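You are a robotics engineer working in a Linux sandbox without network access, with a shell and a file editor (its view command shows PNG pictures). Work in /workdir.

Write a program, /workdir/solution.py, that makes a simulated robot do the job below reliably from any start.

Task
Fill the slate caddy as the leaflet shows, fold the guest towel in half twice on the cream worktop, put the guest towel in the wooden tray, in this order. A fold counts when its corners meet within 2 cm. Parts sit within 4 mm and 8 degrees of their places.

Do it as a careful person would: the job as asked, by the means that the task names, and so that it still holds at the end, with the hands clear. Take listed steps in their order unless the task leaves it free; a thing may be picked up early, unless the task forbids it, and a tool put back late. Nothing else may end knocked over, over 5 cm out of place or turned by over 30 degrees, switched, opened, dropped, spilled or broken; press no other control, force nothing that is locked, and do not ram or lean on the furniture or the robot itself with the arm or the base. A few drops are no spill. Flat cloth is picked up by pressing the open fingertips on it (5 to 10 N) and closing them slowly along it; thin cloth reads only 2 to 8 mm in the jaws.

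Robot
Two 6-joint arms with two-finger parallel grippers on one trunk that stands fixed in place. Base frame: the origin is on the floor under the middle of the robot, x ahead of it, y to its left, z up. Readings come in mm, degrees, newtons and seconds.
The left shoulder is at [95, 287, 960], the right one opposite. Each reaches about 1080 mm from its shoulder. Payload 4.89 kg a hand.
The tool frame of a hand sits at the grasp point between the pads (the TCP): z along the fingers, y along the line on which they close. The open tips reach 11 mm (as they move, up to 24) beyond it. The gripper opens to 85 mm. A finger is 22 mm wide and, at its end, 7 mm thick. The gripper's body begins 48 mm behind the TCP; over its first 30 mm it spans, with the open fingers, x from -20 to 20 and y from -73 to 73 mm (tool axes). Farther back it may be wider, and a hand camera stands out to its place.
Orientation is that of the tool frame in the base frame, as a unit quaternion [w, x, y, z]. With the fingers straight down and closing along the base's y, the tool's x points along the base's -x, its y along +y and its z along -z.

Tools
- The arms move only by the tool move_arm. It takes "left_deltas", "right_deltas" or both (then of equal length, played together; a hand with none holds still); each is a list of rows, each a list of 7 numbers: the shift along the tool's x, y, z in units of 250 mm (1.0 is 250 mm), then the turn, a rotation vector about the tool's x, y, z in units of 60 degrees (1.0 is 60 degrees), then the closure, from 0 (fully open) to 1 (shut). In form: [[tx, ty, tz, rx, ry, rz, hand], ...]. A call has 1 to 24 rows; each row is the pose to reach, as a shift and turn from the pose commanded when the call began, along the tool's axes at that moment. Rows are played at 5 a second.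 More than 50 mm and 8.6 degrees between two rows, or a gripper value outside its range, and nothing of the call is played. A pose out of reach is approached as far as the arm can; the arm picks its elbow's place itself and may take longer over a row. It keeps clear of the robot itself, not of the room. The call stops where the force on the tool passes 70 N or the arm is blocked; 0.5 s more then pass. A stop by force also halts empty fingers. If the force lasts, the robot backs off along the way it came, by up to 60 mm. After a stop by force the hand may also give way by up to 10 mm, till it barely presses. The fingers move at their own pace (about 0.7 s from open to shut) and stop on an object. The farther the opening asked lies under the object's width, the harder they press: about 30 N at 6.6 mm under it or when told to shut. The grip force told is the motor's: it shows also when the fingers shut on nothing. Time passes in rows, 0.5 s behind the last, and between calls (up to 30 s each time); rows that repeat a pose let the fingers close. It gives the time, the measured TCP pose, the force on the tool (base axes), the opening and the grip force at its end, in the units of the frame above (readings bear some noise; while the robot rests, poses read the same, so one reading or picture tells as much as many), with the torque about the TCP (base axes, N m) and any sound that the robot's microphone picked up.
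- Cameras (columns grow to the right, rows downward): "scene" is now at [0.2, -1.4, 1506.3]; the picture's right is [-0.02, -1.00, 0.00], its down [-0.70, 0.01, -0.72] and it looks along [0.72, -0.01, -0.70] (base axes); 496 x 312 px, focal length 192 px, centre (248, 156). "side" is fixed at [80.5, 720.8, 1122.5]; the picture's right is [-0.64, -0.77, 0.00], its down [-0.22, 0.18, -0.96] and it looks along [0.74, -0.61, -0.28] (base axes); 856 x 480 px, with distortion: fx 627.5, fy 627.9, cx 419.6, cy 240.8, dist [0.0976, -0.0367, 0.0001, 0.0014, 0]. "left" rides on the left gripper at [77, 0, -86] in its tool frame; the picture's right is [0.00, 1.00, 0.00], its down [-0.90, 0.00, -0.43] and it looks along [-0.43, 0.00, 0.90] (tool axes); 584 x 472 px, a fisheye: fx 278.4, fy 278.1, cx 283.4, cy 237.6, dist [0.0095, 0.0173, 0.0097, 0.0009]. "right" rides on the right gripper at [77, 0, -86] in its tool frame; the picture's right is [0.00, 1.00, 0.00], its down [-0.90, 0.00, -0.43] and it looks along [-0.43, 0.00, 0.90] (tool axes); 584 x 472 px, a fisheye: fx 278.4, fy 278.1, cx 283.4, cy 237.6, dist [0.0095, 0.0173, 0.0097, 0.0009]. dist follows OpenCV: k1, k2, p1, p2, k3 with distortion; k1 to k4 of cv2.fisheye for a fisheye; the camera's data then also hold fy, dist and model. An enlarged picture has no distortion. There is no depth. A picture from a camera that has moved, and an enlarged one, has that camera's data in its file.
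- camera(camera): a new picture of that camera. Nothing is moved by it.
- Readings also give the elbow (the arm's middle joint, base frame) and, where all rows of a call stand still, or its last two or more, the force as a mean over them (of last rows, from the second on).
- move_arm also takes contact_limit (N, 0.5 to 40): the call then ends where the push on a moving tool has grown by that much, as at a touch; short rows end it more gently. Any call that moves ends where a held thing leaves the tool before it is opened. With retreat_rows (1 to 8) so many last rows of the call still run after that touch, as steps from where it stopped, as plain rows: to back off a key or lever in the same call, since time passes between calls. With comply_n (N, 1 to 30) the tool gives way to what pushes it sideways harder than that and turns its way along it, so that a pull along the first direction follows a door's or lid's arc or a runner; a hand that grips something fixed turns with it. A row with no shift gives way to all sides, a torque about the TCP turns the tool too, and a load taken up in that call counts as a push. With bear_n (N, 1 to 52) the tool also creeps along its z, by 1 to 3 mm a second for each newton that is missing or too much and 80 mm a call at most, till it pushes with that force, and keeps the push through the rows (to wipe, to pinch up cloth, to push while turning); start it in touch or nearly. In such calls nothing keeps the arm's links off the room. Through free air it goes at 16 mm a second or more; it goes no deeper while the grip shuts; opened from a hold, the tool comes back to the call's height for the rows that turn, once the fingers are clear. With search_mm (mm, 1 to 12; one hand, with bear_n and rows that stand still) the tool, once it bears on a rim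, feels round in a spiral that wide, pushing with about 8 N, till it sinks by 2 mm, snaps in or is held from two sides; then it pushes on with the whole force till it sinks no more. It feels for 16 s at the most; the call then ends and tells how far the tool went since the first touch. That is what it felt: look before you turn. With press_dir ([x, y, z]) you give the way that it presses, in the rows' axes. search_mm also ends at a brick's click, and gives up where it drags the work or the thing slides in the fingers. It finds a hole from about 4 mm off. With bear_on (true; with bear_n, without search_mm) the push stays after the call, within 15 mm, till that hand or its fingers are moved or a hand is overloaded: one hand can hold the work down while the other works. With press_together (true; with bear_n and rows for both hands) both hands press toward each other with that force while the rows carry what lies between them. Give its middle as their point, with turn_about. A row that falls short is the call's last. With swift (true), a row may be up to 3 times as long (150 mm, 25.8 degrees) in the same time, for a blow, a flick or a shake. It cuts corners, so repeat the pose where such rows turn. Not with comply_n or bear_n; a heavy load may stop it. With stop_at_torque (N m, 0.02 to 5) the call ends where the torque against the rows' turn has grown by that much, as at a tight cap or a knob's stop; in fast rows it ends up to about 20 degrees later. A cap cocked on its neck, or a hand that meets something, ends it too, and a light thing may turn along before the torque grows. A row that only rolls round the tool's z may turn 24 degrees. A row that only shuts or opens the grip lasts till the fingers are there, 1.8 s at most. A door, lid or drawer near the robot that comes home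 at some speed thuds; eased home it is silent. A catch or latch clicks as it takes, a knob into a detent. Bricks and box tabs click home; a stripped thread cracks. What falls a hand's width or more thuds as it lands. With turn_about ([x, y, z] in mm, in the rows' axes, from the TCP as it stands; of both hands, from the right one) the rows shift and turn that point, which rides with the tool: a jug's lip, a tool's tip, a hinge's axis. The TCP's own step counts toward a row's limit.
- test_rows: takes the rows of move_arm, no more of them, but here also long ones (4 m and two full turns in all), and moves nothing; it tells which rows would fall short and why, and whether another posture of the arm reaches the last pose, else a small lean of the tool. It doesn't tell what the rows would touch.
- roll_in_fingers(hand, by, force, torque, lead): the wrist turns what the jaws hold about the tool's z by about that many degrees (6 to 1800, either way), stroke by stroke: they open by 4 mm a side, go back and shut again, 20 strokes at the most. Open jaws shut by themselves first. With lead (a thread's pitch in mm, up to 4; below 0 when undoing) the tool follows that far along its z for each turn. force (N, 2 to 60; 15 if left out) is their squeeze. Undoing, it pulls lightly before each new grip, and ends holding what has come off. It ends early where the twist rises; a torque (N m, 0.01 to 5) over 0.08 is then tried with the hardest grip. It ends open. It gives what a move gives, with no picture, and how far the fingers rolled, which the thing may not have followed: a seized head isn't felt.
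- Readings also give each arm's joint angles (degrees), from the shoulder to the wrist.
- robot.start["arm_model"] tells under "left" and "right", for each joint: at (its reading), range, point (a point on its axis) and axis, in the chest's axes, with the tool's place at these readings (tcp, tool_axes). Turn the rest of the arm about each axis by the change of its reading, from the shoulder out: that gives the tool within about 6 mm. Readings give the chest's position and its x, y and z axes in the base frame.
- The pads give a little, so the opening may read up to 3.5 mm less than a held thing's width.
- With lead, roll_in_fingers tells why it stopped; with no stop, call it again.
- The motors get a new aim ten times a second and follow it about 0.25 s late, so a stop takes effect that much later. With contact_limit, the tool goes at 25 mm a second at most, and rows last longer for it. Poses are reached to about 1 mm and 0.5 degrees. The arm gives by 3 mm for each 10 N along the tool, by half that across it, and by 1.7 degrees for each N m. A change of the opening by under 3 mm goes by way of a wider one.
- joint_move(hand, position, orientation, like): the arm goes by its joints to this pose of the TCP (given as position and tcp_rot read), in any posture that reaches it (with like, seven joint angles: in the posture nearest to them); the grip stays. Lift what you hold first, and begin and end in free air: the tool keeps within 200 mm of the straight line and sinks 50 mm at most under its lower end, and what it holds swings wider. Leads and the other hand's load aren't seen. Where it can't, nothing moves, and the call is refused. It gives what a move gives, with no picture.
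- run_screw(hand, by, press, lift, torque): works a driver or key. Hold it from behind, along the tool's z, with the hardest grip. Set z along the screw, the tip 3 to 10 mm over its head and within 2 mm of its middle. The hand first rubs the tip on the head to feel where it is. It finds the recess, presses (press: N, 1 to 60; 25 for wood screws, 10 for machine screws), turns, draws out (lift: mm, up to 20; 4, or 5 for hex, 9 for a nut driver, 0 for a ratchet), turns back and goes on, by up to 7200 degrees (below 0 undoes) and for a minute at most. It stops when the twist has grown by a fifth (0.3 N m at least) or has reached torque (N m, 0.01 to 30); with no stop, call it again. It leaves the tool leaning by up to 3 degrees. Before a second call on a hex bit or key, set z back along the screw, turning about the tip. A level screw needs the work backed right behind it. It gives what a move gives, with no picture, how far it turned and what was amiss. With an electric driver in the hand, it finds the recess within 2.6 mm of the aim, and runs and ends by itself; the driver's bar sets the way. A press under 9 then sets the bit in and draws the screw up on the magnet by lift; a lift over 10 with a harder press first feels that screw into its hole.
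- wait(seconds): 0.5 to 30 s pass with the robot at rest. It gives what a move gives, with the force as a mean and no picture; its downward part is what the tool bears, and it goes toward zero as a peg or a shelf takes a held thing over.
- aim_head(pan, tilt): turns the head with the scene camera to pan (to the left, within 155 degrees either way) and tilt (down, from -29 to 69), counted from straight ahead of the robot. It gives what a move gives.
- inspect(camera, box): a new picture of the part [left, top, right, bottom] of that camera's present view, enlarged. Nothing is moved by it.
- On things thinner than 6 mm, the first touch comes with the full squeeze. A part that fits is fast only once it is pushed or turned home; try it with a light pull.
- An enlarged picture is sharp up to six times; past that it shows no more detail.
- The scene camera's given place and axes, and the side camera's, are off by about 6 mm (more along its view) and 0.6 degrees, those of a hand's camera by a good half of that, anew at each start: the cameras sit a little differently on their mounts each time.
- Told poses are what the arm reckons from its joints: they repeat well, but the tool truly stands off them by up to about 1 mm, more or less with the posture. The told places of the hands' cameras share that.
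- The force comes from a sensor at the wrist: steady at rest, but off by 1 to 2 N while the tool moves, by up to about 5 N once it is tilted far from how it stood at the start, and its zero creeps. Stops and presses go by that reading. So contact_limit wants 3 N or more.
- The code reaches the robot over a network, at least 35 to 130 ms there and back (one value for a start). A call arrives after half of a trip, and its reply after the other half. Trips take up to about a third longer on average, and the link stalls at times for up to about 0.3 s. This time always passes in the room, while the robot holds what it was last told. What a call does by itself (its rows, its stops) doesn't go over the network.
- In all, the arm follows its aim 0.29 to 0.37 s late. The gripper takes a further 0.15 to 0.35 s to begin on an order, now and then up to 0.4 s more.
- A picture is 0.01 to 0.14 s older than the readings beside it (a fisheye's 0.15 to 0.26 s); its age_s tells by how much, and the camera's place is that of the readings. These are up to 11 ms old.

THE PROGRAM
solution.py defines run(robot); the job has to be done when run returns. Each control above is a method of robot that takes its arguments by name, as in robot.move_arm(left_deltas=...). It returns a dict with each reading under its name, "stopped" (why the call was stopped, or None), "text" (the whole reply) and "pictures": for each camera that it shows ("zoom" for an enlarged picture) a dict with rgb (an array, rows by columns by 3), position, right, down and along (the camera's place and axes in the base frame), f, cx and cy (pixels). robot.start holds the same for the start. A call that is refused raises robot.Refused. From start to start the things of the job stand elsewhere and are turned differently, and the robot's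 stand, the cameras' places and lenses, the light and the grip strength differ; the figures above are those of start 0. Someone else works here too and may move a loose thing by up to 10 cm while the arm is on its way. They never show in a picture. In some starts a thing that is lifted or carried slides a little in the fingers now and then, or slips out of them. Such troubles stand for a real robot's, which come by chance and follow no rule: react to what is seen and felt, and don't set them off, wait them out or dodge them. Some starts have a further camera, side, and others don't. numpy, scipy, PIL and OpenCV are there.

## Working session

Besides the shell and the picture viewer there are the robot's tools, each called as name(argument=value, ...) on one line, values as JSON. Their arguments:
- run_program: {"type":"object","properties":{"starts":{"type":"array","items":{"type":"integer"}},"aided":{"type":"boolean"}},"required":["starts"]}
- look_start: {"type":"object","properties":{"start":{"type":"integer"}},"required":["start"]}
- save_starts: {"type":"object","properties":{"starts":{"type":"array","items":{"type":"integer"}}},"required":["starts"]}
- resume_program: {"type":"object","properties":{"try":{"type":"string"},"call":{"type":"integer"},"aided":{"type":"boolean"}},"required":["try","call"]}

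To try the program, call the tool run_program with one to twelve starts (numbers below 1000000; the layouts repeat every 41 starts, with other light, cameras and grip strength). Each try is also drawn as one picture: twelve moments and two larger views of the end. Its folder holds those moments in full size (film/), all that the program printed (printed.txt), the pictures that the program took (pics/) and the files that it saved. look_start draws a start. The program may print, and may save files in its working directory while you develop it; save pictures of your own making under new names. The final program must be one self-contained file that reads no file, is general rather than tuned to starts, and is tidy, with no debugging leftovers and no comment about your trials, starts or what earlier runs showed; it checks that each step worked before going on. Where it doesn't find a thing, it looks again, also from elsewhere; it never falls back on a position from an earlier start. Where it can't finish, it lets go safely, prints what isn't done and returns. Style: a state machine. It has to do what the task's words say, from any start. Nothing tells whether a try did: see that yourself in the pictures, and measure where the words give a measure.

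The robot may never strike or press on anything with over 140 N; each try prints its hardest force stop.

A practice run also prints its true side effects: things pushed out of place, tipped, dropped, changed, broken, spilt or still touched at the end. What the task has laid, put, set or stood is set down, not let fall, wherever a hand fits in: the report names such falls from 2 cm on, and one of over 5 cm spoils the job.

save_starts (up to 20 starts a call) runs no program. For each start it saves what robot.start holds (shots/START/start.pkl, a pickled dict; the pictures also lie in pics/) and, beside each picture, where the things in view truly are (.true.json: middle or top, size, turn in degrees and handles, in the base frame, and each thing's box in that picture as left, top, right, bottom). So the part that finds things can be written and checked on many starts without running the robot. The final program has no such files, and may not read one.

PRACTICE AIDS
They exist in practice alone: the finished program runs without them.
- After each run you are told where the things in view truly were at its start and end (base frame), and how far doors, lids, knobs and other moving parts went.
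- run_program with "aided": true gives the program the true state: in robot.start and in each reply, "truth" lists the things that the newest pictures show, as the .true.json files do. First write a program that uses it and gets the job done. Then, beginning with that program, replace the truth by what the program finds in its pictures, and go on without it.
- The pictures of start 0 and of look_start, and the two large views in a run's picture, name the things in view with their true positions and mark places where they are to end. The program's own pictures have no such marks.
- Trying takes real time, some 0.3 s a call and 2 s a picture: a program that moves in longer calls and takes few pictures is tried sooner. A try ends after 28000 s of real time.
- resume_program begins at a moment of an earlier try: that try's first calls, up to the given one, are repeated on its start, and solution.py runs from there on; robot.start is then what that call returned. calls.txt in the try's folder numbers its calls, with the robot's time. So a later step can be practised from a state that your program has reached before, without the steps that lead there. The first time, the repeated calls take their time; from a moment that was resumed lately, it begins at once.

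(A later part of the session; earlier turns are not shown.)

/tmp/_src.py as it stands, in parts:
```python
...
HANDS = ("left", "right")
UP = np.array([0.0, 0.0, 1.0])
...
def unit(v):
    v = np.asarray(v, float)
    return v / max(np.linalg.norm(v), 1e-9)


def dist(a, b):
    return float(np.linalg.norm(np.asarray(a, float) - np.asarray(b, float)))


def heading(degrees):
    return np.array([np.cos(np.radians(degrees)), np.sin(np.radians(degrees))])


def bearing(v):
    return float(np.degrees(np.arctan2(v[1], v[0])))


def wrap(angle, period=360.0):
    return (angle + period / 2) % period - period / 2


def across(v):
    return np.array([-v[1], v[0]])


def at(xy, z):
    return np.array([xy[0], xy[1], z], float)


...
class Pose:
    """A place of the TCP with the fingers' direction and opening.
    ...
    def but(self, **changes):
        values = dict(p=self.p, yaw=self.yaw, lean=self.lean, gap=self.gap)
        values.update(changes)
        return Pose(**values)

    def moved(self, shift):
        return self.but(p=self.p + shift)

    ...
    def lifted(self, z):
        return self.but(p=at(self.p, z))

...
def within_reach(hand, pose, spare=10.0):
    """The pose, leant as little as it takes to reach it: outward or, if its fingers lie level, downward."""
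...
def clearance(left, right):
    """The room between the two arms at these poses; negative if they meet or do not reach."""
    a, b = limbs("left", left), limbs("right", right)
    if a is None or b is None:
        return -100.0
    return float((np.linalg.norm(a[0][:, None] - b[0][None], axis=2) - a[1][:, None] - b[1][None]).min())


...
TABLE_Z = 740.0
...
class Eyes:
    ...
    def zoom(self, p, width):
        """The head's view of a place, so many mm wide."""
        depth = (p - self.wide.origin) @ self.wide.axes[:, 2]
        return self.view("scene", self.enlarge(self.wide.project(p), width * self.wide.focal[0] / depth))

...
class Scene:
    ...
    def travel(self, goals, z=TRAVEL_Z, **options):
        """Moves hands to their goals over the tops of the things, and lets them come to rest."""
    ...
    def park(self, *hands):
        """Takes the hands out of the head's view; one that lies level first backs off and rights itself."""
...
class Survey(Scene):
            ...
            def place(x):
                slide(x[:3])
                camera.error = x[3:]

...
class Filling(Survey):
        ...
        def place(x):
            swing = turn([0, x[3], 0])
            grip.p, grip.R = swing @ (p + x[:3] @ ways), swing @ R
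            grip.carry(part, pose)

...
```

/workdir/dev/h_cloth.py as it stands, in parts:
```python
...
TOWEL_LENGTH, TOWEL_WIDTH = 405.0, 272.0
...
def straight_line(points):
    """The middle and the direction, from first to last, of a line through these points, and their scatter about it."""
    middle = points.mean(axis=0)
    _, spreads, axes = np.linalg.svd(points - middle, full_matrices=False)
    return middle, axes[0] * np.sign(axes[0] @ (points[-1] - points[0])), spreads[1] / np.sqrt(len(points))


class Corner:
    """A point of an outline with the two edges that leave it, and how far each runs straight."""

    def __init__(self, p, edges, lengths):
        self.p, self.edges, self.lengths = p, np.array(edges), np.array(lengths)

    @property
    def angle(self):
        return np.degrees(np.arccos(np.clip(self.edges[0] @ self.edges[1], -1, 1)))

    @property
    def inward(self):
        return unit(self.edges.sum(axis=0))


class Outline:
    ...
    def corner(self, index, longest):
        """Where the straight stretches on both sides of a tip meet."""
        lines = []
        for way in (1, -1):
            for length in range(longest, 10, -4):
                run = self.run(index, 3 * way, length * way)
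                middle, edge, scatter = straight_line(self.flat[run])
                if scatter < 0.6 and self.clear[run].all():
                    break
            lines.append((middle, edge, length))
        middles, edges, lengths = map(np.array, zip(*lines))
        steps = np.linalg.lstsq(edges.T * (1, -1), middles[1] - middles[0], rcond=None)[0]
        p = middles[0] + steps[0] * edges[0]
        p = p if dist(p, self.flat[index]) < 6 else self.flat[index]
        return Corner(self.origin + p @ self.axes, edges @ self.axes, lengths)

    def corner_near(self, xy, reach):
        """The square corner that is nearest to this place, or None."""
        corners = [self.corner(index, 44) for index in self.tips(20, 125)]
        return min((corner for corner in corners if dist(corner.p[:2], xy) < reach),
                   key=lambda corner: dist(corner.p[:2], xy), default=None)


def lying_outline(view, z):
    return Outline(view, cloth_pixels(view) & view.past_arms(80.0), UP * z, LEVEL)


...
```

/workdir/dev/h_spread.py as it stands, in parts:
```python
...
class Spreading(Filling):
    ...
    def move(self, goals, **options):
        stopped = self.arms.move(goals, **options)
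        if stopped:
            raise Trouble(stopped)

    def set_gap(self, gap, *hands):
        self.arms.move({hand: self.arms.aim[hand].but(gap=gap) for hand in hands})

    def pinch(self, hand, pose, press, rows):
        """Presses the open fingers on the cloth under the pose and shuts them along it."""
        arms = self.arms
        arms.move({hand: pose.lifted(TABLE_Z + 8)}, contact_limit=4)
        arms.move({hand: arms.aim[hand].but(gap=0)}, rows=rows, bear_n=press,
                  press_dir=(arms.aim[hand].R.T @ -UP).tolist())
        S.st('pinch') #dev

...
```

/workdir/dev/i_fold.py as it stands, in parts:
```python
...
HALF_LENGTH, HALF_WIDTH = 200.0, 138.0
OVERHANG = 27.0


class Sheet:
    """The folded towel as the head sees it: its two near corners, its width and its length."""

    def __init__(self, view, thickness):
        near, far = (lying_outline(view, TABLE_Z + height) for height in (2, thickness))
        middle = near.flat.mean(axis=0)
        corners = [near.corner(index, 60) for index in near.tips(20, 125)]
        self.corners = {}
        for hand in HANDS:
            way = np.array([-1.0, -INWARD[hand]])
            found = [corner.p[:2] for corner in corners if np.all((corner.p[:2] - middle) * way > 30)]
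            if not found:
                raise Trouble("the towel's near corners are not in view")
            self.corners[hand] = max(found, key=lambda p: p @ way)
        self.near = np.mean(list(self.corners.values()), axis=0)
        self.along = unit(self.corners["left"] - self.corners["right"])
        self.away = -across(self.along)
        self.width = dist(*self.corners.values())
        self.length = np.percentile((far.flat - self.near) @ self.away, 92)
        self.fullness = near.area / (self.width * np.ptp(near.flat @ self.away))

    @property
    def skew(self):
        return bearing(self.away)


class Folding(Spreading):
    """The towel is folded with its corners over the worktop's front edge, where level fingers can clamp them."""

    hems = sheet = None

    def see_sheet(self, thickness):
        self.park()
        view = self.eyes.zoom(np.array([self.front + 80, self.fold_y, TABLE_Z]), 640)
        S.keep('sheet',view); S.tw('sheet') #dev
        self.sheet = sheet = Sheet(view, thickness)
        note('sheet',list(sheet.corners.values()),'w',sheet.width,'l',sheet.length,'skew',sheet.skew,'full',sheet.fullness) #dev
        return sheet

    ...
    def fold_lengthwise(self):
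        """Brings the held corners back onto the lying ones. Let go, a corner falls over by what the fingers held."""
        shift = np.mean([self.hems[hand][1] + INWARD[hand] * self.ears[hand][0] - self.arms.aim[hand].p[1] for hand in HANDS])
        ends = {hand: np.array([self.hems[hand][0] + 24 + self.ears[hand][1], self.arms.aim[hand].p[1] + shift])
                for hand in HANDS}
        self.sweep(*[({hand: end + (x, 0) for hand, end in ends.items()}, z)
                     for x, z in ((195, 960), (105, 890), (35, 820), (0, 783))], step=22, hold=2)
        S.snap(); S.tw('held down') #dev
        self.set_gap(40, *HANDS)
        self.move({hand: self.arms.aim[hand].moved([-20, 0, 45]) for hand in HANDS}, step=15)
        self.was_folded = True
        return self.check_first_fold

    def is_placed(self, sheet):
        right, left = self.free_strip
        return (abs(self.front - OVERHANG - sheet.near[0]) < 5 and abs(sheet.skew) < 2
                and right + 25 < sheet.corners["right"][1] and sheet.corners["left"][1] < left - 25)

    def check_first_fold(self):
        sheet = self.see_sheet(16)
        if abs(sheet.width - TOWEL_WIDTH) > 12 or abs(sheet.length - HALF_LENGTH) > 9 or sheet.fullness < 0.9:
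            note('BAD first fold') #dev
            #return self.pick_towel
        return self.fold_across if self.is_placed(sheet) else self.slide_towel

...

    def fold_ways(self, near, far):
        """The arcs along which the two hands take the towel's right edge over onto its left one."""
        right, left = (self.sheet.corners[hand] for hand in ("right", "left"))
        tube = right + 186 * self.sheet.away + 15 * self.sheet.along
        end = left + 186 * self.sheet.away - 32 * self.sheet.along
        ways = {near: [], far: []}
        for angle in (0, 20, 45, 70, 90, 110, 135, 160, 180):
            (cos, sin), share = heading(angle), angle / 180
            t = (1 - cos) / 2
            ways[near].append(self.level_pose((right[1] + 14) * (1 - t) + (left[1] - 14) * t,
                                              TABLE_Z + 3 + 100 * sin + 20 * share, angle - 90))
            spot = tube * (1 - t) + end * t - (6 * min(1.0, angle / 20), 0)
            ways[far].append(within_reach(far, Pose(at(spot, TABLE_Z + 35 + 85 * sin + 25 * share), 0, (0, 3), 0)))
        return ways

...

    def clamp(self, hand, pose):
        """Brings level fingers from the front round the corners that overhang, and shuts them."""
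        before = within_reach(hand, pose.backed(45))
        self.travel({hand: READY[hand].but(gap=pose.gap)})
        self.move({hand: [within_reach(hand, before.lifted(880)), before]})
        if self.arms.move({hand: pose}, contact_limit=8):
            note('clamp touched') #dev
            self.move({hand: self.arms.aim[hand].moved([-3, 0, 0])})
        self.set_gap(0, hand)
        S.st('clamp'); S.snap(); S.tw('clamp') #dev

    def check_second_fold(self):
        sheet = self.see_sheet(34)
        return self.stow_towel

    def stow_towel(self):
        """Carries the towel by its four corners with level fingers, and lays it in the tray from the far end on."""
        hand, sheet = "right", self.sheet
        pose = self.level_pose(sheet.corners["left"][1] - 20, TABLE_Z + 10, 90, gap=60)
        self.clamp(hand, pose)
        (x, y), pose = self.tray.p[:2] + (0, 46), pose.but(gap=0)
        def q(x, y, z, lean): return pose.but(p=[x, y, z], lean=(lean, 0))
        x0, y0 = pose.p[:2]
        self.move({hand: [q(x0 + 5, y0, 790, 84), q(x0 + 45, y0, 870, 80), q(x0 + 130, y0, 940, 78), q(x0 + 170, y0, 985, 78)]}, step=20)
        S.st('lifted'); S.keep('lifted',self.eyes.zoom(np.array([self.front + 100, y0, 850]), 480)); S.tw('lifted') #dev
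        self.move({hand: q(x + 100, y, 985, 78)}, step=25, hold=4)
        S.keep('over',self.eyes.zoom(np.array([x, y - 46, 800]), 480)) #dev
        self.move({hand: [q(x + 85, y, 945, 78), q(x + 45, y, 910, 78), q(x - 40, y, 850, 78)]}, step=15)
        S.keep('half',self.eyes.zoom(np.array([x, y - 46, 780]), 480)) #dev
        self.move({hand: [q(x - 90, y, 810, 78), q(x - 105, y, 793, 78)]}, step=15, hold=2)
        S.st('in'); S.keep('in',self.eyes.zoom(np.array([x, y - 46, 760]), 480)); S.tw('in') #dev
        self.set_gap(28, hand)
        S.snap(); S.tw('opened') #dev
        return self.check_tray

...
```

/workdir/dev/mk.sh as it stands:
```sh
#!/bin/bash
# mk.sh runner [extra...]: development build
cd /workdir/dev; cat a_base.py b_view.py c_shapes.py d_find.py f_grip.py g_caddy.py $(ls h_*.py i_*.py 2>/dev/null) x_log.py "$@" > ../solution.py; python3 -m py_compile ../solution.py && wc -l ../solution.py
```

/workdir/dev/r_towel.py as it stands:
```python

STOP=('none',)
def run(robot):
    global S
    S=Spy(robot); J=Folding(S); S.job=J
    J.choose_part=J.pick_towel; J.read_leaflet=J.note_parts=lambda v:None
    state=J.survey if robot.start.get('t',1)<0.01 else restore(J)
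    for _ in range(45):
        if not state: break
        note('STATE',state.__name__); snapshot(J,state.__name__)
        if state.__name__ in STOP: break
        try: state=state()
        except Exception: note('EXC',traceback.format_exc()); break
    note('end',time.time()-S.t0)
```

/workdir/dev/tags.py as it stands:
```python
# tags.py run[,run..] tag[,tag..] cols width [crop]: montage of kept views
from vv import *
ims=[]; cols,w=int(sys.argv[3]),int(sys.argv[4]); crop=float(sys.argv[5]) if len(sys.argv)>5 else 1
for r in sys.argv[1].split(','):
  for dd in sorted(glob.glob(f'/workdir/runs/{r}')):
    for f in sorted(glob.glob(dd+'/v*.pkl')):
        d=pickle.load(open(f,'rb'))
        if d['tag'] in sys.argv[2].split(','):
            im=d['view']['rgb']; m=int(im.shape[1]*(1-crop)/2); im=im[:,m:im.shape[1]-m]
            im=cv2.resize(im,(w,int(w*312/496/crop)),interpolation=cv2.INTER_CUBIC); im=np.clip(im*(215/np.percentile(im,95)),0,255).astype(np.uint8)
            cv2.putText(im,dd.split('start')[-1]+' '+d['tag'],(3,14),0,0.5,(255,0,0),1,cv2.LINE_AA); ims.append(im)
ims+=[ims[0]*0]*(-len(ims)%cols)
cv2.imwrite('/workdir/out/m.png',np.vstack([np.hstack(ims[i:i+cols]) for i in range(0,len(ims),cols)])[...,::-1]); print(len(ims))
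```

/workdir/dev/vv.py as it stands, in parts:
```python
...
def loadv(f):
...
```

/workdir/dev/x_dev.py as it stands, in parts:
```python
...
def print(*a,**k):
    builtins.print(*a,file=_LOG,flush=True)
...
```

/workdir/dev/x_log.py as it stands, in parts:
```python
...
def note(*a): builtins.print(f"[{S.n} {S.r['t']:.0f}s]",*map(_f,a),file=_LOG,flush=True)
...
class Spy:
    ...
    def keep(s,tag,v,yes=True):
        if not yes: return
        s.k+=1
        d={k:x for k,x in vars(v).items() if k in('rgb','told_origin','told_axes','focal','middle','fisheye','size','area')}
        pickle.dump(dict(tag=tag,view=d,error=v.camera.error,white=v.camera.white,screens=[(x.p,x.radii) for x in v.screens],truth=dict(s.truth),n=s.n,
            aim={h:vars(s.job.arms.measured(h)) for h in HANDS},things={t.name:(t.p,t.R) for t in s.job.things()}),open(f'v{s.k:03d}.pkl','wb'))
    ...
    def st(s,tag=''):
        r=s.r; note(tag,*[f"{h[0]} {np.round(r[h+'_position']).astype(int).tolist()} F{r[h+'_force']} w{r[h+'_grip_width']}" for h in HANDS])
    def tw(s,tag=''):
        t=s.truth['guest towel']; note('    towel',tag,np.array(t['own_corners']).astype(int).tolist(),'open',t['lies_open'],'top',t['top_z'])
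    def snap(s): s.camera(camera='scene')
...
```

View /workdir/out/m.png

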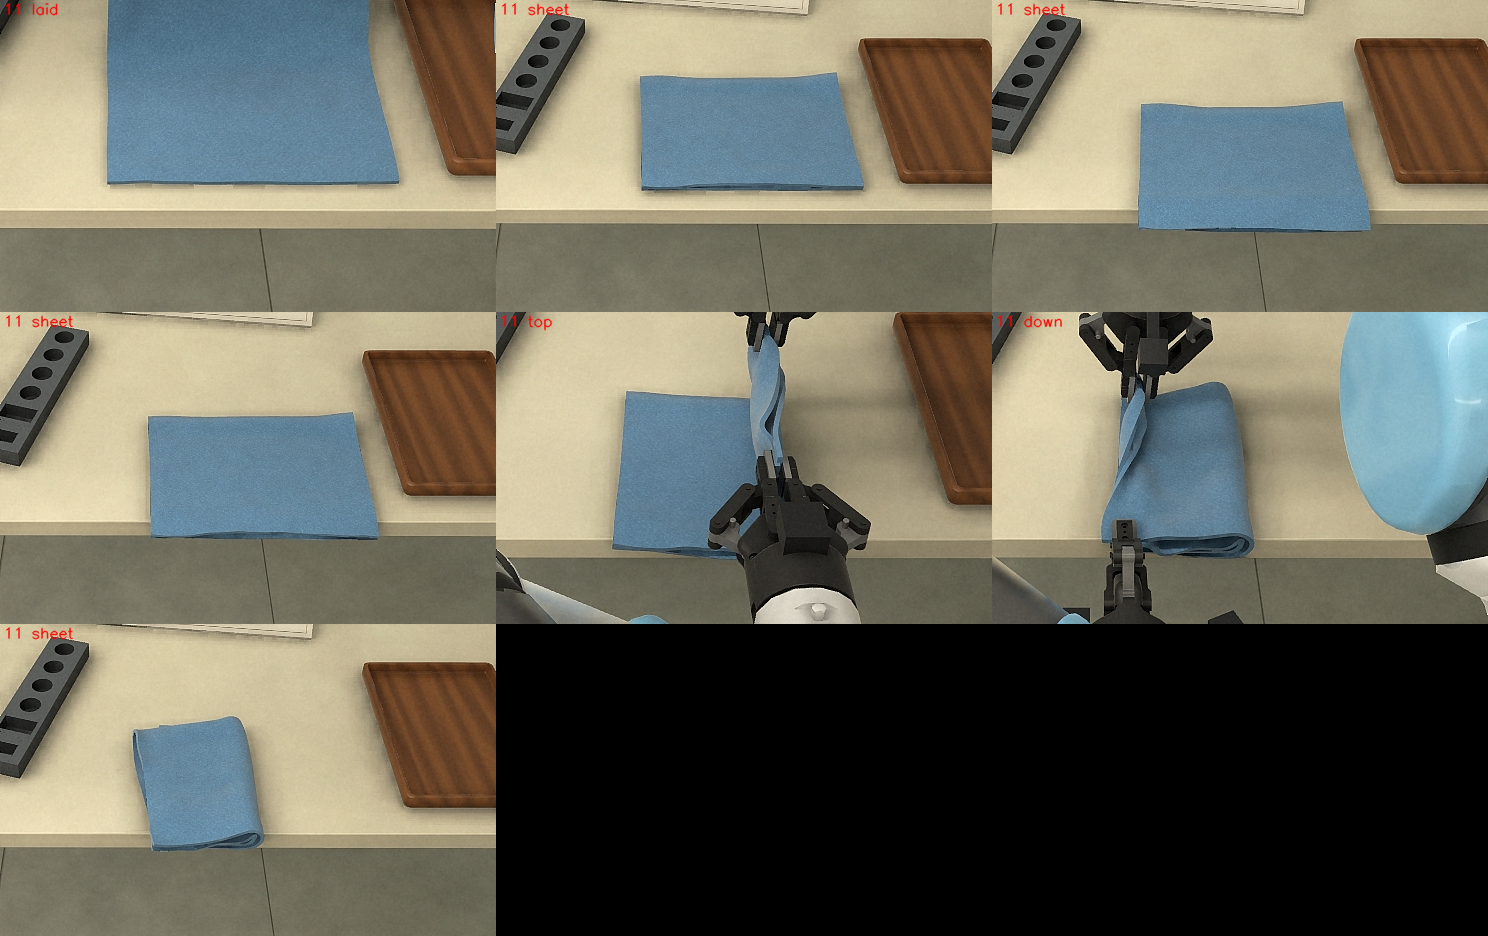

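```bash
cd /workdir && python3 - <<'E'
p='dev/i_fold.py'; s=open(p).read()
a=s.index('class Sheet:'); b=s.index('class Folding')
s=s[:a]+'''class Sheet:
    """The folded towel as the head sees it: the four straight edges of its outline, and where they meet."""

    def __init__(self, view, thickness):
        low, high = (lying_outline(view, TABLE_Z + height).flat for height in (2, thickness))
        away = heading(wrap(cv2.minAreaRect(low.astype(np.float32))[2], 90))
        edges = {}
        for name, out in (("near", -away), ("far", away), ("left", across(away)), ("right", -across(away))):
            flat = high if name == "far" else low
            depth, along = flat @ out, flat @ across(out)
            points = flat[(depth > depth.mean()) & (np.abs(along - (along.max() + along.min()) / 2) < 0.36 * np.ptp(along))]
            edges[name] = straight_line(points)
        self.corners = {hand: crossing(edges["near"], edges[hand]) for hand in HANDS}
        self.far_corners = {hand: crossing(edges["far"], edges[hand]) for hand in HANDS}
        self.near = np.mean(list(self.corners.values()), axis=0)
        self.along = unit(self.corners["left"] - self.corners["right"])
        self.away = -across(self.along)
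        self.widths = np.array([dist(*corners.values()) for corners in (self.corners, self.far_corners)])
        self.lengths = np.array([dist(self.corners[hand], self.far_corners[hand]) for hand in HANDS])
        self.roughness = max(scatter for _, _, scatter in edges.values())

    @property
    def skew(self):
        return bearing(self.away)


'''+s[b:]
s=s.replace("OVERHANG = 27.0","OVERHANG = 23.0")
s=s.replace("'w',sheet.width,'l',sheet.length,'skew',sheet.skew,'full',sheet.fullness","list(sheet.far_corners.values()),'w',sheet.widths,'l',sheet.lengths,'skew',sheet.skew,'rough',sheet.roughness")
s=s.replace("abs(self.front - OVERHANG - sheet.near[0]) < 5 and abs(sheet.skew) < 2","-3 < self.front - OVERHANG - sheet.near[0] < 10 and abs(sheet.skew) < 1.5")
s=s.replace("if abs(sheet.width - TOWEL_WIDTH) > 12 or abs(sheet.length - HALF_LENGTH) > 9 or sheet.fullness < 0.9:","if max(abs(sheet.widths - TOWEL_WIDTH)) > 12 or max(abs(sheet.lengths - HALF_LENGTH)) > 9:")
s=s.replace("self.hems[hand][0] + 24 +","self.hems[hand][0] + 26 +")
a=s.index('    def fold_ways('); b=s.index('    def clamp(')
s=s[:a]+'''    def fold_ways(self, near, far, corner, edge):
        """The arcs on which the two hands take the right edge over onto the left one, which runs from this corner."""
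        sheet = self.sheet
        starts = (np.array([self.front - 28, sheet.corners["right"][1] + 14]),
                  sheet.corners["right"] + 183 * sheet.away + 33 * sheet.along)
        ends = (starts[0] + corner - sheet.corners["right"] - (0, 28), corner + 183 * edge - 32 * across(edge))
        ways = {near: [], far: []}
        for angle in (0, 20, 45, 70, 90, 110, 135, 160, 180):
            (cos, sin), share = heading(angle), angle / 180
            clamp, pinch = (start + (end - start) * (1 - cos) / 2 for start, end in zip(starts, ends))
            ways[near].append(Pose(at(clamp, TABLE_Z + 3 + 100 * sin + 20 * share), angle - 90, (86, 0), 0))
            ways[far].append(within_reach(far, Pose(at(pinch, TABLE_Z + 35 + 85 * sin + 25 * share), 0, (0, 3), 0)))
        return ways

    def fold_across(self):
        """One hand clamps the two right corners, the other pinches the first fold's end, and both turn the half over."""
        arms, corner, edge = self.arms, self.sheet.corners["left"], self.sheet.away
        near, far = max((HANDS, HANDS[::-1]), key=lambda hands: min(
            clearance(*poses) for poses in zip(*map(self.fold_ways(*hands, corner, edge).get, HANDS))))
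        ways = self.fold_ways(near, far, corner, edge)
        note('near',near,[clearance(*poses) for poses in zip(*map(ways.get, HANDS))]) #dev
        self.clamp(near, ways[near][0].but(gap=44))
        drift = at(18 * self.sheet.along, 0)
        pinch = ways[far][0].but(gap=44).moved(-drift)
        self.travel({far: pinch.lifted(790)})
        self.pinch(far, pinch, 10, 5, drift)
        S.snap(); S.tw('pinched') #dev
        self.move({hand: way[1:5] for hand, way in ways.items()}, step=20, hold=2)
        view = self.eyes.zoom(at(corner + (80, -80), TABLE_Z), 480)
        S.st('top'); S.keep('top',view); S.tw('top') #dev
        seen = lying_outline(view, TABLE_Z + 2).corner_near(corner, 30, 150)
        note('lying corner',corner,seen and (seen.p,seen.edges,seen.lengths)) #dev
        if seen:
            ways = self.fold_ways(near, far, seen.p[:2], max(seen.edges, key=lambda edge: edge[0])[:2])
        self.move({hand: way[5:] for hand, way in ways.items()}, step=20, hold=2)
        S.st('down'); S.keep('down',self.eyes.zoom(np.array([self.front + 80, self.fold_y, TABLE_Z]), 480)); S.tw('down') #dev
        self.set_gap(36, far)
        self.move({far: [arms.aim[far].moved(shift) for shift in ((0, 20, 10), (0, 35, 60), (0, 35, 140))]}, step=25)
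        self.park(far)
        S.snap(); S.tw('far gone') #dev
        self.set_gap(22, near)
        S.snap(); S.tw('opened') #dev
        return self.check_second_fold

'''+s[b:]
open(p,'w').write(s)
p='dev/h_spread.py'; s=open(p).read()
s=s.replace('''    def pinch(self, hand, pose, press, rows):
        """Presses the open fingers on the cloth under the pose and shuts them along it."""''','''    def pinch(self, hand, pose, press, rows, drift=0.0):
        """Presses the open fingers on the cloth under the pose and shuts them along it; a drift keeps one in place."""''')
s=s.replace("arms.move({hand: arms.aim[hand].but(gap=0)}, rows=rows","arms.move({hand: arms.aim[hand].moved(drift).but(gap=0)}, rows=rows")
open(p,'w').write(s)
p='dev/h_cloth.py'; s=open(p).read()
s=s.replace('''class Corner:''','''def crossing(first, second):
    """Where two lines meet; each is given by a point and a direction."""
    steps = np.linalg.lstsq(np.column_stack([first[1], -second[1]]), second[0] - first[0], rcond=None)[0]
    return first[0] + steps[0] * first[1]


class Corner:''')
s=s.replace('''        middles, edges, lengths = map(np.array, zip(*lines))
        steps = np.linalg.lstsq(edges.T * (1, -1), middles[1] - middles[0], rcond=None)[0]
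        p = middles[0] + steps[0] * edges[0]
''','''        _, edges, lengths = map(np.array, zip(*lines))
        p = crossing(*lines)
''')
s=s.replace("def corner_near(self, xy, reach):","def corner_near(self, xy, reach, longest=44):").replace("self.corner(index, 44) for","self.corner(index, longest) for")
open(p,'w').write(s)
E
cat > /tmp/sh.py <<'E'
from vv import *
for f in sorted(glob.glob(f'/workdir/runs/027_start11/v*.pkl')):
    v,T,d=loadv(f)
    if d['tag']=='sheet':
        C=np.array(d['truth']['guest towel']['own_corners']); two=np.ptp(C[:,1])<100
        s=Sheet(v,34 if two else 20); print(C.astype(int).tolist(),np.round([*s.corners.values(),*s.far_corners.values()]).tolist(),s.widths.round(),s.lengths.round(),round(s.skew,1),round(s.roughness,1))
    if d['tag']=='top':
        c=lying_outline(v,742).corner_near((620,-22),30,150); print(c.p,c.edges.round(3),c.lengths)
E
dev/py /tmp/sh.py; dev/mk.sh r_towel.py; ls runs/027_start11/snap*
```

```text
[[675, -17, 743], [673, -18, 749], [673, -291, 749], [677, -291, 743]] [[675.0, -17.0], [676.0, -294.0], [866.0, -17.0], [867.0, -297.0]] [277. 280.] [191. 191.] 0.1 1.5
[[622, -17, 731], [617, -18, 741], [616, -293, 736], [624, -294, 727]] [[612.0, -17.0], [609.0, -297.0], [808.0, -23.0], [807.0, -299.0]] [281. 276.] [196. 199.] -0.8 2.2
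[[623, -23, 735], [620, -24, 745], [619, -293, 743], [624, -294, 732]] [[619.0, -23.0], [616.0, -297.0], [810.0, -22.0], [814.0, -304.0]] [273. 282.] [191. 197.] -0.5 0.7
[634.05755917 -22.21604007 742.        ] [[-0.116 -0.993  0.   ]
 [ 0.996 -0.091  0.   ]] [ 82 150]
[[629, -27, 737], [627, -28, 743], [614, -24, 746], [612, -25, 759]] [[617.0, -27.0], [622.0, -156.0], [792.0, -1.0], [823.0, -156.0]] [130. 158.] [177. 201.] 2.3 1.3
2244 ../solution.py
runs/027_start11/snap_0068.pkl
runs/027_start11/snap_0071.pkl
runs/027_start11/snap_0075.pkl
runs/027_start11/snap_0078.pkl
runs/027_start11/snap_0082.pkl
runs/027_start11/snap_0084.pkl
runs/027_start11/snap_0088.pkl
runs/027_start11/snap_0090.pkl
runs/027_start11/snap_0109.pkl
```

```bash
cd /workdir && python3 -m py_compile solution.py && echo ok
```

```text
ok
```

resume_program(try="027_start11", call=88, aided=true)

```text
start 11: the program ran to its end; ended at 254 s after 44 calls; force stops 0; side effects: none; picture: runs/028_start11/film.png
truly, at the start (base frame, mm): slate caddy middle [874.0, 134.0, 753.0], turned 73.0 degrees; mini shampoo middle [969.0, 391.0, 780.0], turned -163.0 degrees; mini conditioner middle [714.0, 283.0, 780.0], turned -98.0 degrees; mini lotion middle [826.0, 435.0, 780.0], turned -119.0 degrees; mini shower gel middle [832.0, 258.0, 780.0], turned -31.0 degrees; guest soap middle [914.0, 276.0, 770.0], turned -2.0 degrees; dental kit middle [818.0, 347.0, 782.0], turned -152.0 degrees; guest towel middle [805.0, -170.0, 762.0], its own corners [[823.0, -87.0, 743.0], [763.0, -207.0, 743.0], [763.0, -294.0, 750.0], [872.0, -113.0, 744.0]], 26% lying open; cream worktop top [1005.0, -100.0, 740.0], turned -90.0 degrees; towel tray top [820.0, -435.0, 746.0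], turned -90.0 degrees
truly, at the end (base frame, mm): slate caddy middle [874.0, 134.0, 753.0], turned 73.0 degrees; mini shampoo middle [969.0, 391.0, 780.0], turned -163.0 degrees; mini conditioner middle [714.0, 283.0, 780.0], turned -98.0 degrees; mini lotion middle [826.0, 435.0, 780.0], turned -119.0 degrees; mini shower gel middle [832.0, 258.0, 780.0], turned -31.0 degrees; guest soap middle [914.0, 276.0, 770.0], turned -2.0 degrees; dental kit middle [818.0, 347.0, 782.0], turned -152.0 degrees; guest towel middle [810.0, -418.0, 760.0], its own corners [[706.0, -369.0, 749.0], [706.0, -370.0, 755.0], [710.0, -361.0, 761.0], [711.0, -359.0, 771.0]], 25% lying open; cream worktop top [1005.0, -100.0, 740.0], turned -90.0 degrees; towel tray top [820.0, -435.0, 746.0], turned -90.0 degrees
```

```bash
cd /workdir && cut -c1-220 runs/028_start11/log.txt; dev/py dev/tags.py 028_start11 laid,sheet,top,down,lifted,over,half,in,tray 3 496
```

```text
[89 161s] RESUME /workdir/runs/027_start11/snap_0088.pkl 0.80 check_first_fold
[90 161s] STATE check_first_fold
[92 166s]     towel sheet [[623 -23 735] [620 -24 745] [619 -293 743] [624 -294 732]] open 0.50 top 763.0
[92 166s] sheet [[618.9 -23.3] [616.2 -296.6]] [[814.1 -21.8] [817.8 -303.7]] w [273.4 281.9] l [195.2 201.7] skew -0.55 rough 0.71
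[92 166s] STATE fold_across
[92 166s] near left [111.5 108.1 105.3 104.9 106.1 105.6 107.6 111.9 116.5]
[96 179s] clamp l [618, -282, 745] F[1.7, 1.0, 4.3] w5.0 r [331, -661, 1059] F[0.4, -0.4, 0.4] w85.1
[97 179s]     towel clamp [[623 -22 735] [620 -23 745] [619 -293 745] [624 -295 743]] open 0.50 top 763.0
[100 187s] pinch l [618, -282, 746] F[2.8, 0.7, 2.4] w5.0 r [800, -267, 769] F[-2.5, -3.3, 10.4] w7.6
[101 187s]     towel pinched [[627 -21 736] [624 -22 746] [620 -293 746] [624 -295 744]] open 0.48 top 771.0
[103 191s] top l [619, -160, 853] F[1.2, 1.0, 0.0] w5.0 r [799, -161, 868] F[0.3, -0.3, -0.1] w7.3
[103 191s]     towel top [[627 -21 736] [624 -22 746] [621 -159 861] [626 -161 867]] open 0.29 top 875.0
[103 191s] lying corner [618.9 -23.3] [[623.2 -20.8 742.0] [[-0.04 -1.00 0.00] [1.00 -0.05 0.00]] [94 150]]
[104 195s] down l [626, -34, 764] F[5.1, 0.4, 3.7] w5.0 r [804, -61, 800] F[-4.1, 0.9, 0.2] w6.9
[105 195s]     towel down [[631 -22 729] [624 -23 741] [627 -28 762] [632 -16 764]] open 0.23 top 802.0
[109 205s]     towel far gone [[631 -23 728] [625 -24 738] [625 -28 762] [630 -17 763]] open 0.26 top 773.0
[111 206s]     towel opened [[639 -24 723] [627 -24 730] [623 -30 757] [626 -20 766]] open 0.25 top 779.0
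[111 206s] STATE check_second_fold
[114 215s]     towel sheet [[622 -25 733] [617 -25 743] [615 -29 757] [620 -18 766]] open 0.26 top 774.0
[114 215s] sheet [[615.9 -25.1] [616.1 -153.5]] [[799.3 4.43] [820.2 -143.9]] w [128.4 149.8] l [185.7 204.3] skew 0.08 rough 1.62
[114 215s] STATE stow_towel
[118 230s] clamp l [301, 740, 1061] F[0.0, 0.0, 0.5] w21.4 r [617, -45, 751] F[-1.6, 0.0, 1.8] w9.2
[119 230s]     towel clamp [[621 -26 746] [619 -27 749] [619 -31 751] [619 -20 757]] open 0.26 top 773.0
[120 234s] lifted l [301, 740, 1061] F[0.2, 0.2, 0.2] w21.4 r [788, -46, 985] F[-1.9, -0.5, 0.6] w9.2
[121 234s]     towel lifted [[791 -27 980] [789 -28 983] [790 -32 985] [791 -22 991]] open 0.12 top 993.0
[126 244s] in l [301, 740, 1061] F[0.3, 0.1, 0.4] w21.4 r [716, -388, 793] F[-2.1, 0.1, 0.1] w9.2
[127 244s]     towel in [[719 -370 788] [717 -370 791] [718 -375 793] [719 -364 799]] open 0.24 top 799.0
[129 246s]     towel opened [[714 -370 787] [714 -371 794] [716 -376 799] [720 -361 808]] open 0.24 top 808.0
[129 246s] STATE check_tray
[132 254s]     towel tray [[706 -369 749] [706 -370 755] [710 -361 761] [711 -359 771]] open 0.25 top 786.0
[132 254s] end 314.0
9
```

View /workdir/out/m.png

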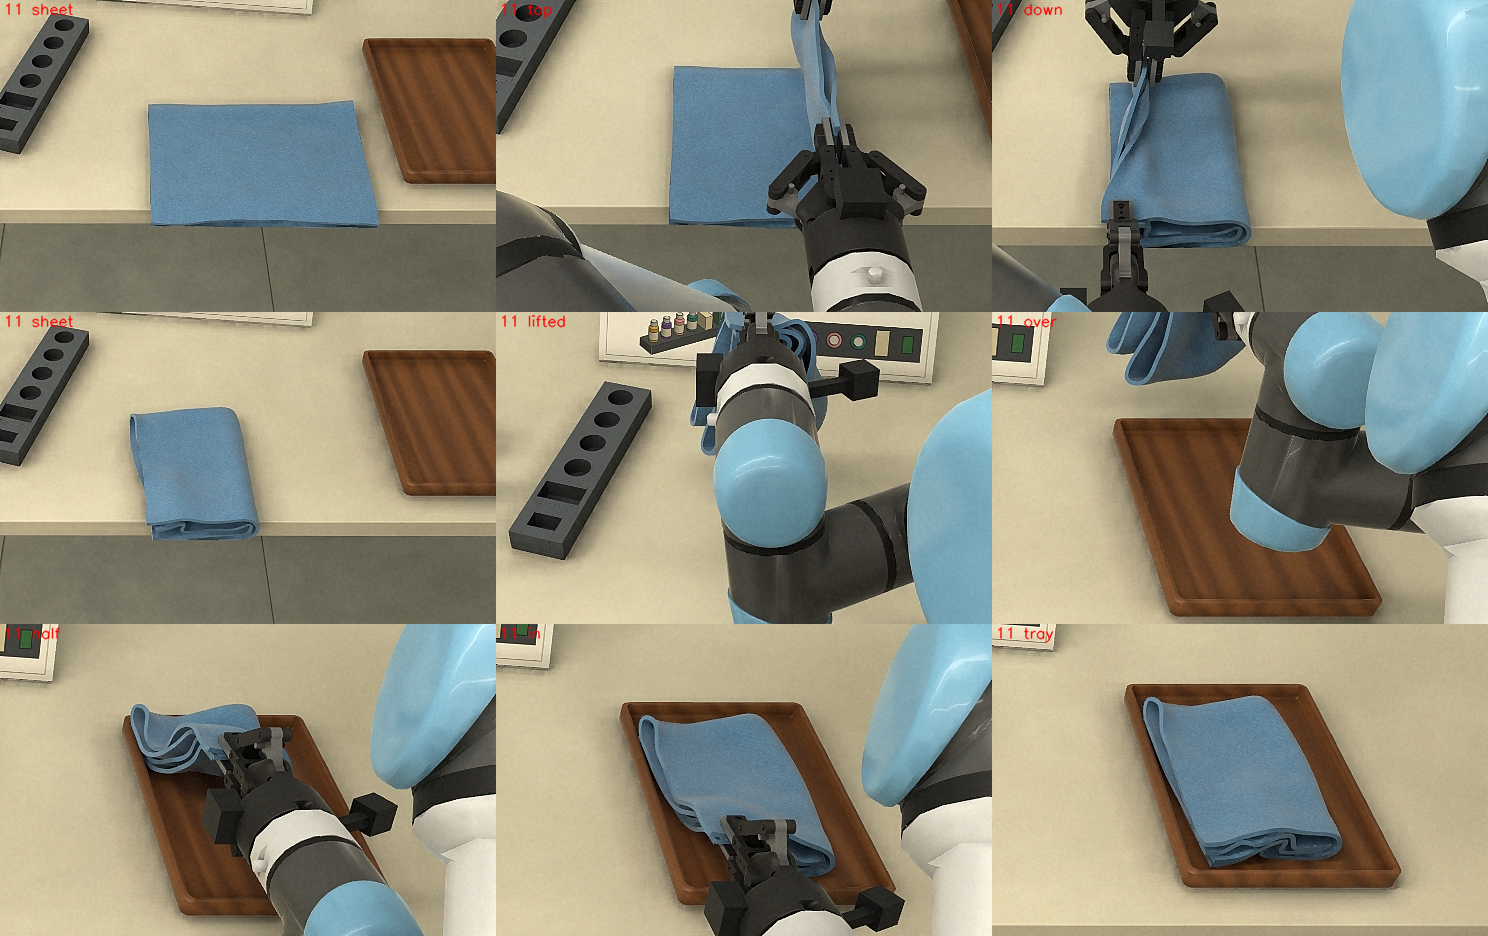

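```bash
cd /workdir && python3 - <<'E'
p='dev/i_fold.py'; s=open(p).read()
s=s.replace("corner + 183 * edge - 32 * across(edge))","corner + 183 * edge - 52 * across(edge))")
s=s.replace("TABLE_Z + 3 + 100 * sin + 20 * share","TABLE_Z + 3 + 100 * sin + 23 * share")
s=s.replace("TABLE_Z + 35 + 85 * sin + 25 * share","TABLE_Z + 35 + 85 * sin + 20 * share")
s=s.replace("((0, 20, 10), (0, 35, 60), (0, 35, 140))","((0, 12, 15), (0, 22, 60), (0, 22, 140))")
s=s.replace("        self.set_gap(22, near)\n","        self.move({near: arms.aim[near].moved(UP * 6).but(gap=22)}, rows=2)\n")
s=s.replace("self.tray.p[:2] + (0, 46)","self.tray.p[:2] + (0, 42)")
s=s.replace("""        sheet = self.see_sheet(34)
""","""        sheet = self.see_sheet(34)
        S.keep('close',self.eyes.zoom(at(sheet.near + 90 * sheet.away, 750), 330)) #dev
""")
open(p,'w').write(s)
E
sed -i "s/^STOP=.*/STOP=('stow_towel',)/" dev/r_towel.py; dev/mk.sh r_towel.py
```

```text
2245 ../solution.py
```

resume_program(try="027_start11", call=88, aided=true)

```text
start 11: the program ran to its end; ended at 216 s after 27 calls; force stops 0; side effects: none; picture: runs/029_start11/film.png
truly, at the start (base frame, mm): slate caddy middle [874.0, 134.0, 753.0], turned 73.0 degrees; mini shampoo middle [969.0, 391.0, 780.0], turned -163.0 degrees; mini conditioner middle [714.0, 283.0, 780.0], turned -98.0 degrees; mini lotion middle [826.0, 435.0, 780.0], turned -119.0 degrees; mini shower gel middle [832.0, 258.0, 780.0], turned -31.0 degrees; guest soap middle [914.0, 276.0, 770.0], turned -2.0 degrees; dental kit middle [818.0, 347.0, 782.0], turned -152.0 degrees; guest towel middle [805.0, -170.0, 762.0], its own corners [[823.0, -87.0, 743.0], [763.0, -207.0, 743.0], [763.0, -294.0, 750.0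], [872.0, -113.0, 744.0]], 26% lying open; cream worktop top [1005.0, -100.0, 740.0], turned -90.0 degrees; towel tray top [820.0, -435.0, 746.0], turned -90.0 degrees
truly, at the end (base frame, mm): slate caddy middle [874.0, 134.0, 753.0], turned 73.0 degrees; mini shampoo middle [969.0, 391.0, 780.0], turned -163.0 degrees; mini conditioner middle [714.0, 283.0, 780.0], turned -98.0 degrees; mini lotion middle [826.0, 435.0, 780.0], turned -119.0 degrees; mini shower gel middle [832.0, 258.0, 780.0], turned -31.0 degrees; guest soap middle [914.0, 276.0, 770.0], turned -2.0 degrees; dental kit middle [818.0, 347.0, 782.0], turned -152.0 degrees; guest towel middle [721.0, -84.0, 753.0], its own corners [[625.0, -22.0, 736.0], [622.0, -23.0, 745.0], [621.0, -28.0, 760.0], [626.0, -19.0, 770.0]], 26% lying open; cream worktop top [1005.0, -100.0, 740.0], turned -90.0 degrees; towel tray top [820.0, -435.0, 746.0], turned -90.0 degrees
```

```bash
cd /workdir; tail -14 runs/029_start11/log.txt | cut -c1-220; dev/py dev/tags.py 029_start11 down,close 2 700
```

```text
[100 188s] pinch l [618, -282, 746] F[2.2, 1.2, 2.4] w5.0 r [801, -268, 769] F[-0.6, -4.1, 10.7] w6.9
[101 188s]     towel pinched [[626 -21 736] [623 -22 746] [619 -293 746] [623 -295 744]] open 0.48 top 772.0
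[103 192s] top l [619, -160, 855] F[1.4, 0.4, -0.3] w5.0 r [801, -170, 866] F[-0.1, 0.2, 0.3] w6.3
[103 192s]     towel top [[626 -21 736] [623 -22 746] [621 -159 863] [626 -161 869]] open 0.30 top 871.0
[103 192s] lying corner [618.9 -23.4] [[622.5 -21.1 742.0] [[-0.04 -1.00 0.00] [1.00 -0.04 0.00]] [94 150]]
[104 196s] down l [625, -35, 766] F[7.1, -0.9, 1.1] w5.0 r [802, -79, 794] F[-5.3, 2.2, 1.1] w6.9
[105 196s]     towel down [[627 -22 734] [624 -23 742] [626 -29 765] [631 -17 766]] open 0.24 top 798.0
[109 205s]     towel far gone [[627 -22 734] [624 -23 742] [624 -28 764] [628 -17 766]] open 0.26 top 778.0
[111 207s]     towel opened [[630 -23 728] [624 -24 738] [622 -27 765] [627 -19 775]] open 0.26 top 779.0
[111 207s] STATE check_second_fold
[114 216s]     towel sheet [[625 -22 736] [622 -23 745] [621 -28 760] [626 -19 770]] open 0.26 top 779.0
[114 216s] sheet [[620.9 -24.9] [617.1 -156.5]] [[807.5 -9.86] [820.9 -153.7]] w [131.7 144.5] l [187.2 203.9] skew -1.66 rough 1.61
[115 216s] STATE stow_towel
[115 216s] end 161.6
2
```

View /workdir/out/m.png

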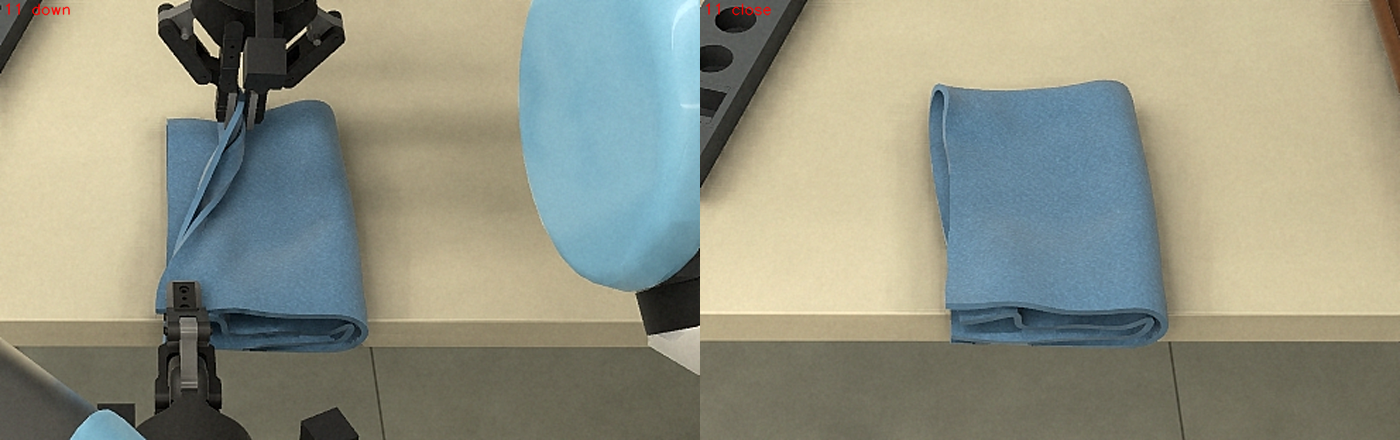

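```bash
cd /workdir && python3 - <<'E'
p='dev/i_fold.py'; s=open(p).read()
s=s.replace("corner + 183 * edge - 52 * across(edge))","corner + 168 * edge - 66 * across(edge))")
s=s.replace("TABLE_Z + 35 + 85 * sin + 20 * share","TABLE_Z + 35 + 80 * sin + 16 * share")
open(p,'w').write(s)
E
dev/mk.sh r_towel.py
```

```text
2245 ../solution.py
```

resume_program(try="027_start11", call=88, aided=true)

```text
start 11: the program ran to its end; ended at 215 s after 27 calls; force stops 0; side effects: none; picture: runs/030_start11/film.png
truly, at the start (base frame, mm): slate caddy middle [874.0, 134.0, 753.0], turned 73.0 degrees; mini shampoo middle [969.0, 391.0, 780.0], turned -163.0 degrees; mini conditioner middle [714.0, 283.0, 780.0], turned -98.0 degrees; mini lotion middle [826.0, 435.0, 780.0], turned -119.0 degrees; mini shower gel middle [832.0, 258.0, 780.0], turned -31.0 degrees; guest soap middle [914.0, 276.0, 770.0], turned -2.0 degrees; dental kit middle [818.0, 347.0, 782.0], turned -152.0 degrees; guest towel middle [805.0, -170.0, 762.0], its own corners [[823.0, -87.0, 743.0], [763.0, -207.0, 743.0], [763.0, -294.0, 750.0], [872.0, -113.0, 744.0]], 26% lying open; cream worktop top [1005.0, -100.0, 740.0], turned -90.0 degrees; towel tray top [820.0, -435.0, 746.0], turned -90.0 degrees
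truly, at the end (base frame, mm): slate caddy middle [874.0, 134.0, 753.0], turned 73.0 degrees; mini shampoo middle [969.0, 391.0, 780.0], turned -163.0 degrees; mini conditioner middle [714.0, 283.0, 780.0], turned -98.0 degrees; mini lotion middle [826.0, 435.0, 780.0], turned -119.0 degrees; mini shower gel middle [832.0, 258.0, 780.0], turned -31.0 degrees; guest soap middle [914.0, 276.0, 770.0], turned -2.0 degrees; dental kit middle [818.0, 347.0, 782.0], turned -152.0 degrees; guest towel middle [720.0, -88.0, 752.0], its own corners [[626.0, -20.0, 736.0], [623.0, -20.0, 746.0], [623.0, -24.0, 762.0], [625.0, -27.0, 775.0]], 27% lying open; cream worktop top [1005.0, -100.0, 740.0], turned -90.0 degrees; towel tray top [820.0, -435.0, 746.0], turned -90.0 degrees
```

```bash
cd /workdir; tail -10 runs/030_start11/log.txt | cut -c1-220; dev/py dev/tags.py 030_start11 down,close 2 600
```

```text
[103 192s] lying corner [618.9 -23.5] [[622.2 -20.7 742.0] [[-0.05 -1.00 0.00] [1.00 -0.04 0.00]] [90 150]]
[104 196s] down l [623, -35, 767] F[3.0, 0.0, 0.3] w5.0 r [787, -93, 792] F[-2.1, 0.7, 1.7] w6.9
[105 196s]     towel down [[626 -19 735] [623 -20 745] [625 -28 765] [630 -17 767]] open 0.25 top 797.0
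[109 204s]     towel far gone [[626 -20 735] [623 -20 745] [625 -28 765] [629 -16 767]] open 0.26 top 780.0
[111 206s]     towel opened [[629 -20 730] [623 -21 741] [623 -25 765] [625 -27 777]] open 0.27 top 780.0
[111 206s] STATE check_second_fold
[114 215s]     towel sheet [[626 -20 736] [623 -20 746] [623 -24 762] [625 -27 775]] open 0.27 top 780.0
[114 215s] sheet [[622.0 -21.2] [613.7 -159.3]] [[811.3 -20.9] [808.7 -164.1]] w [138.4 143.3] l [189.3 195.1] skew -3.42 rough 1.93
[115 215s] STATE stow_towel
[115 215s] end 168.7
2
```

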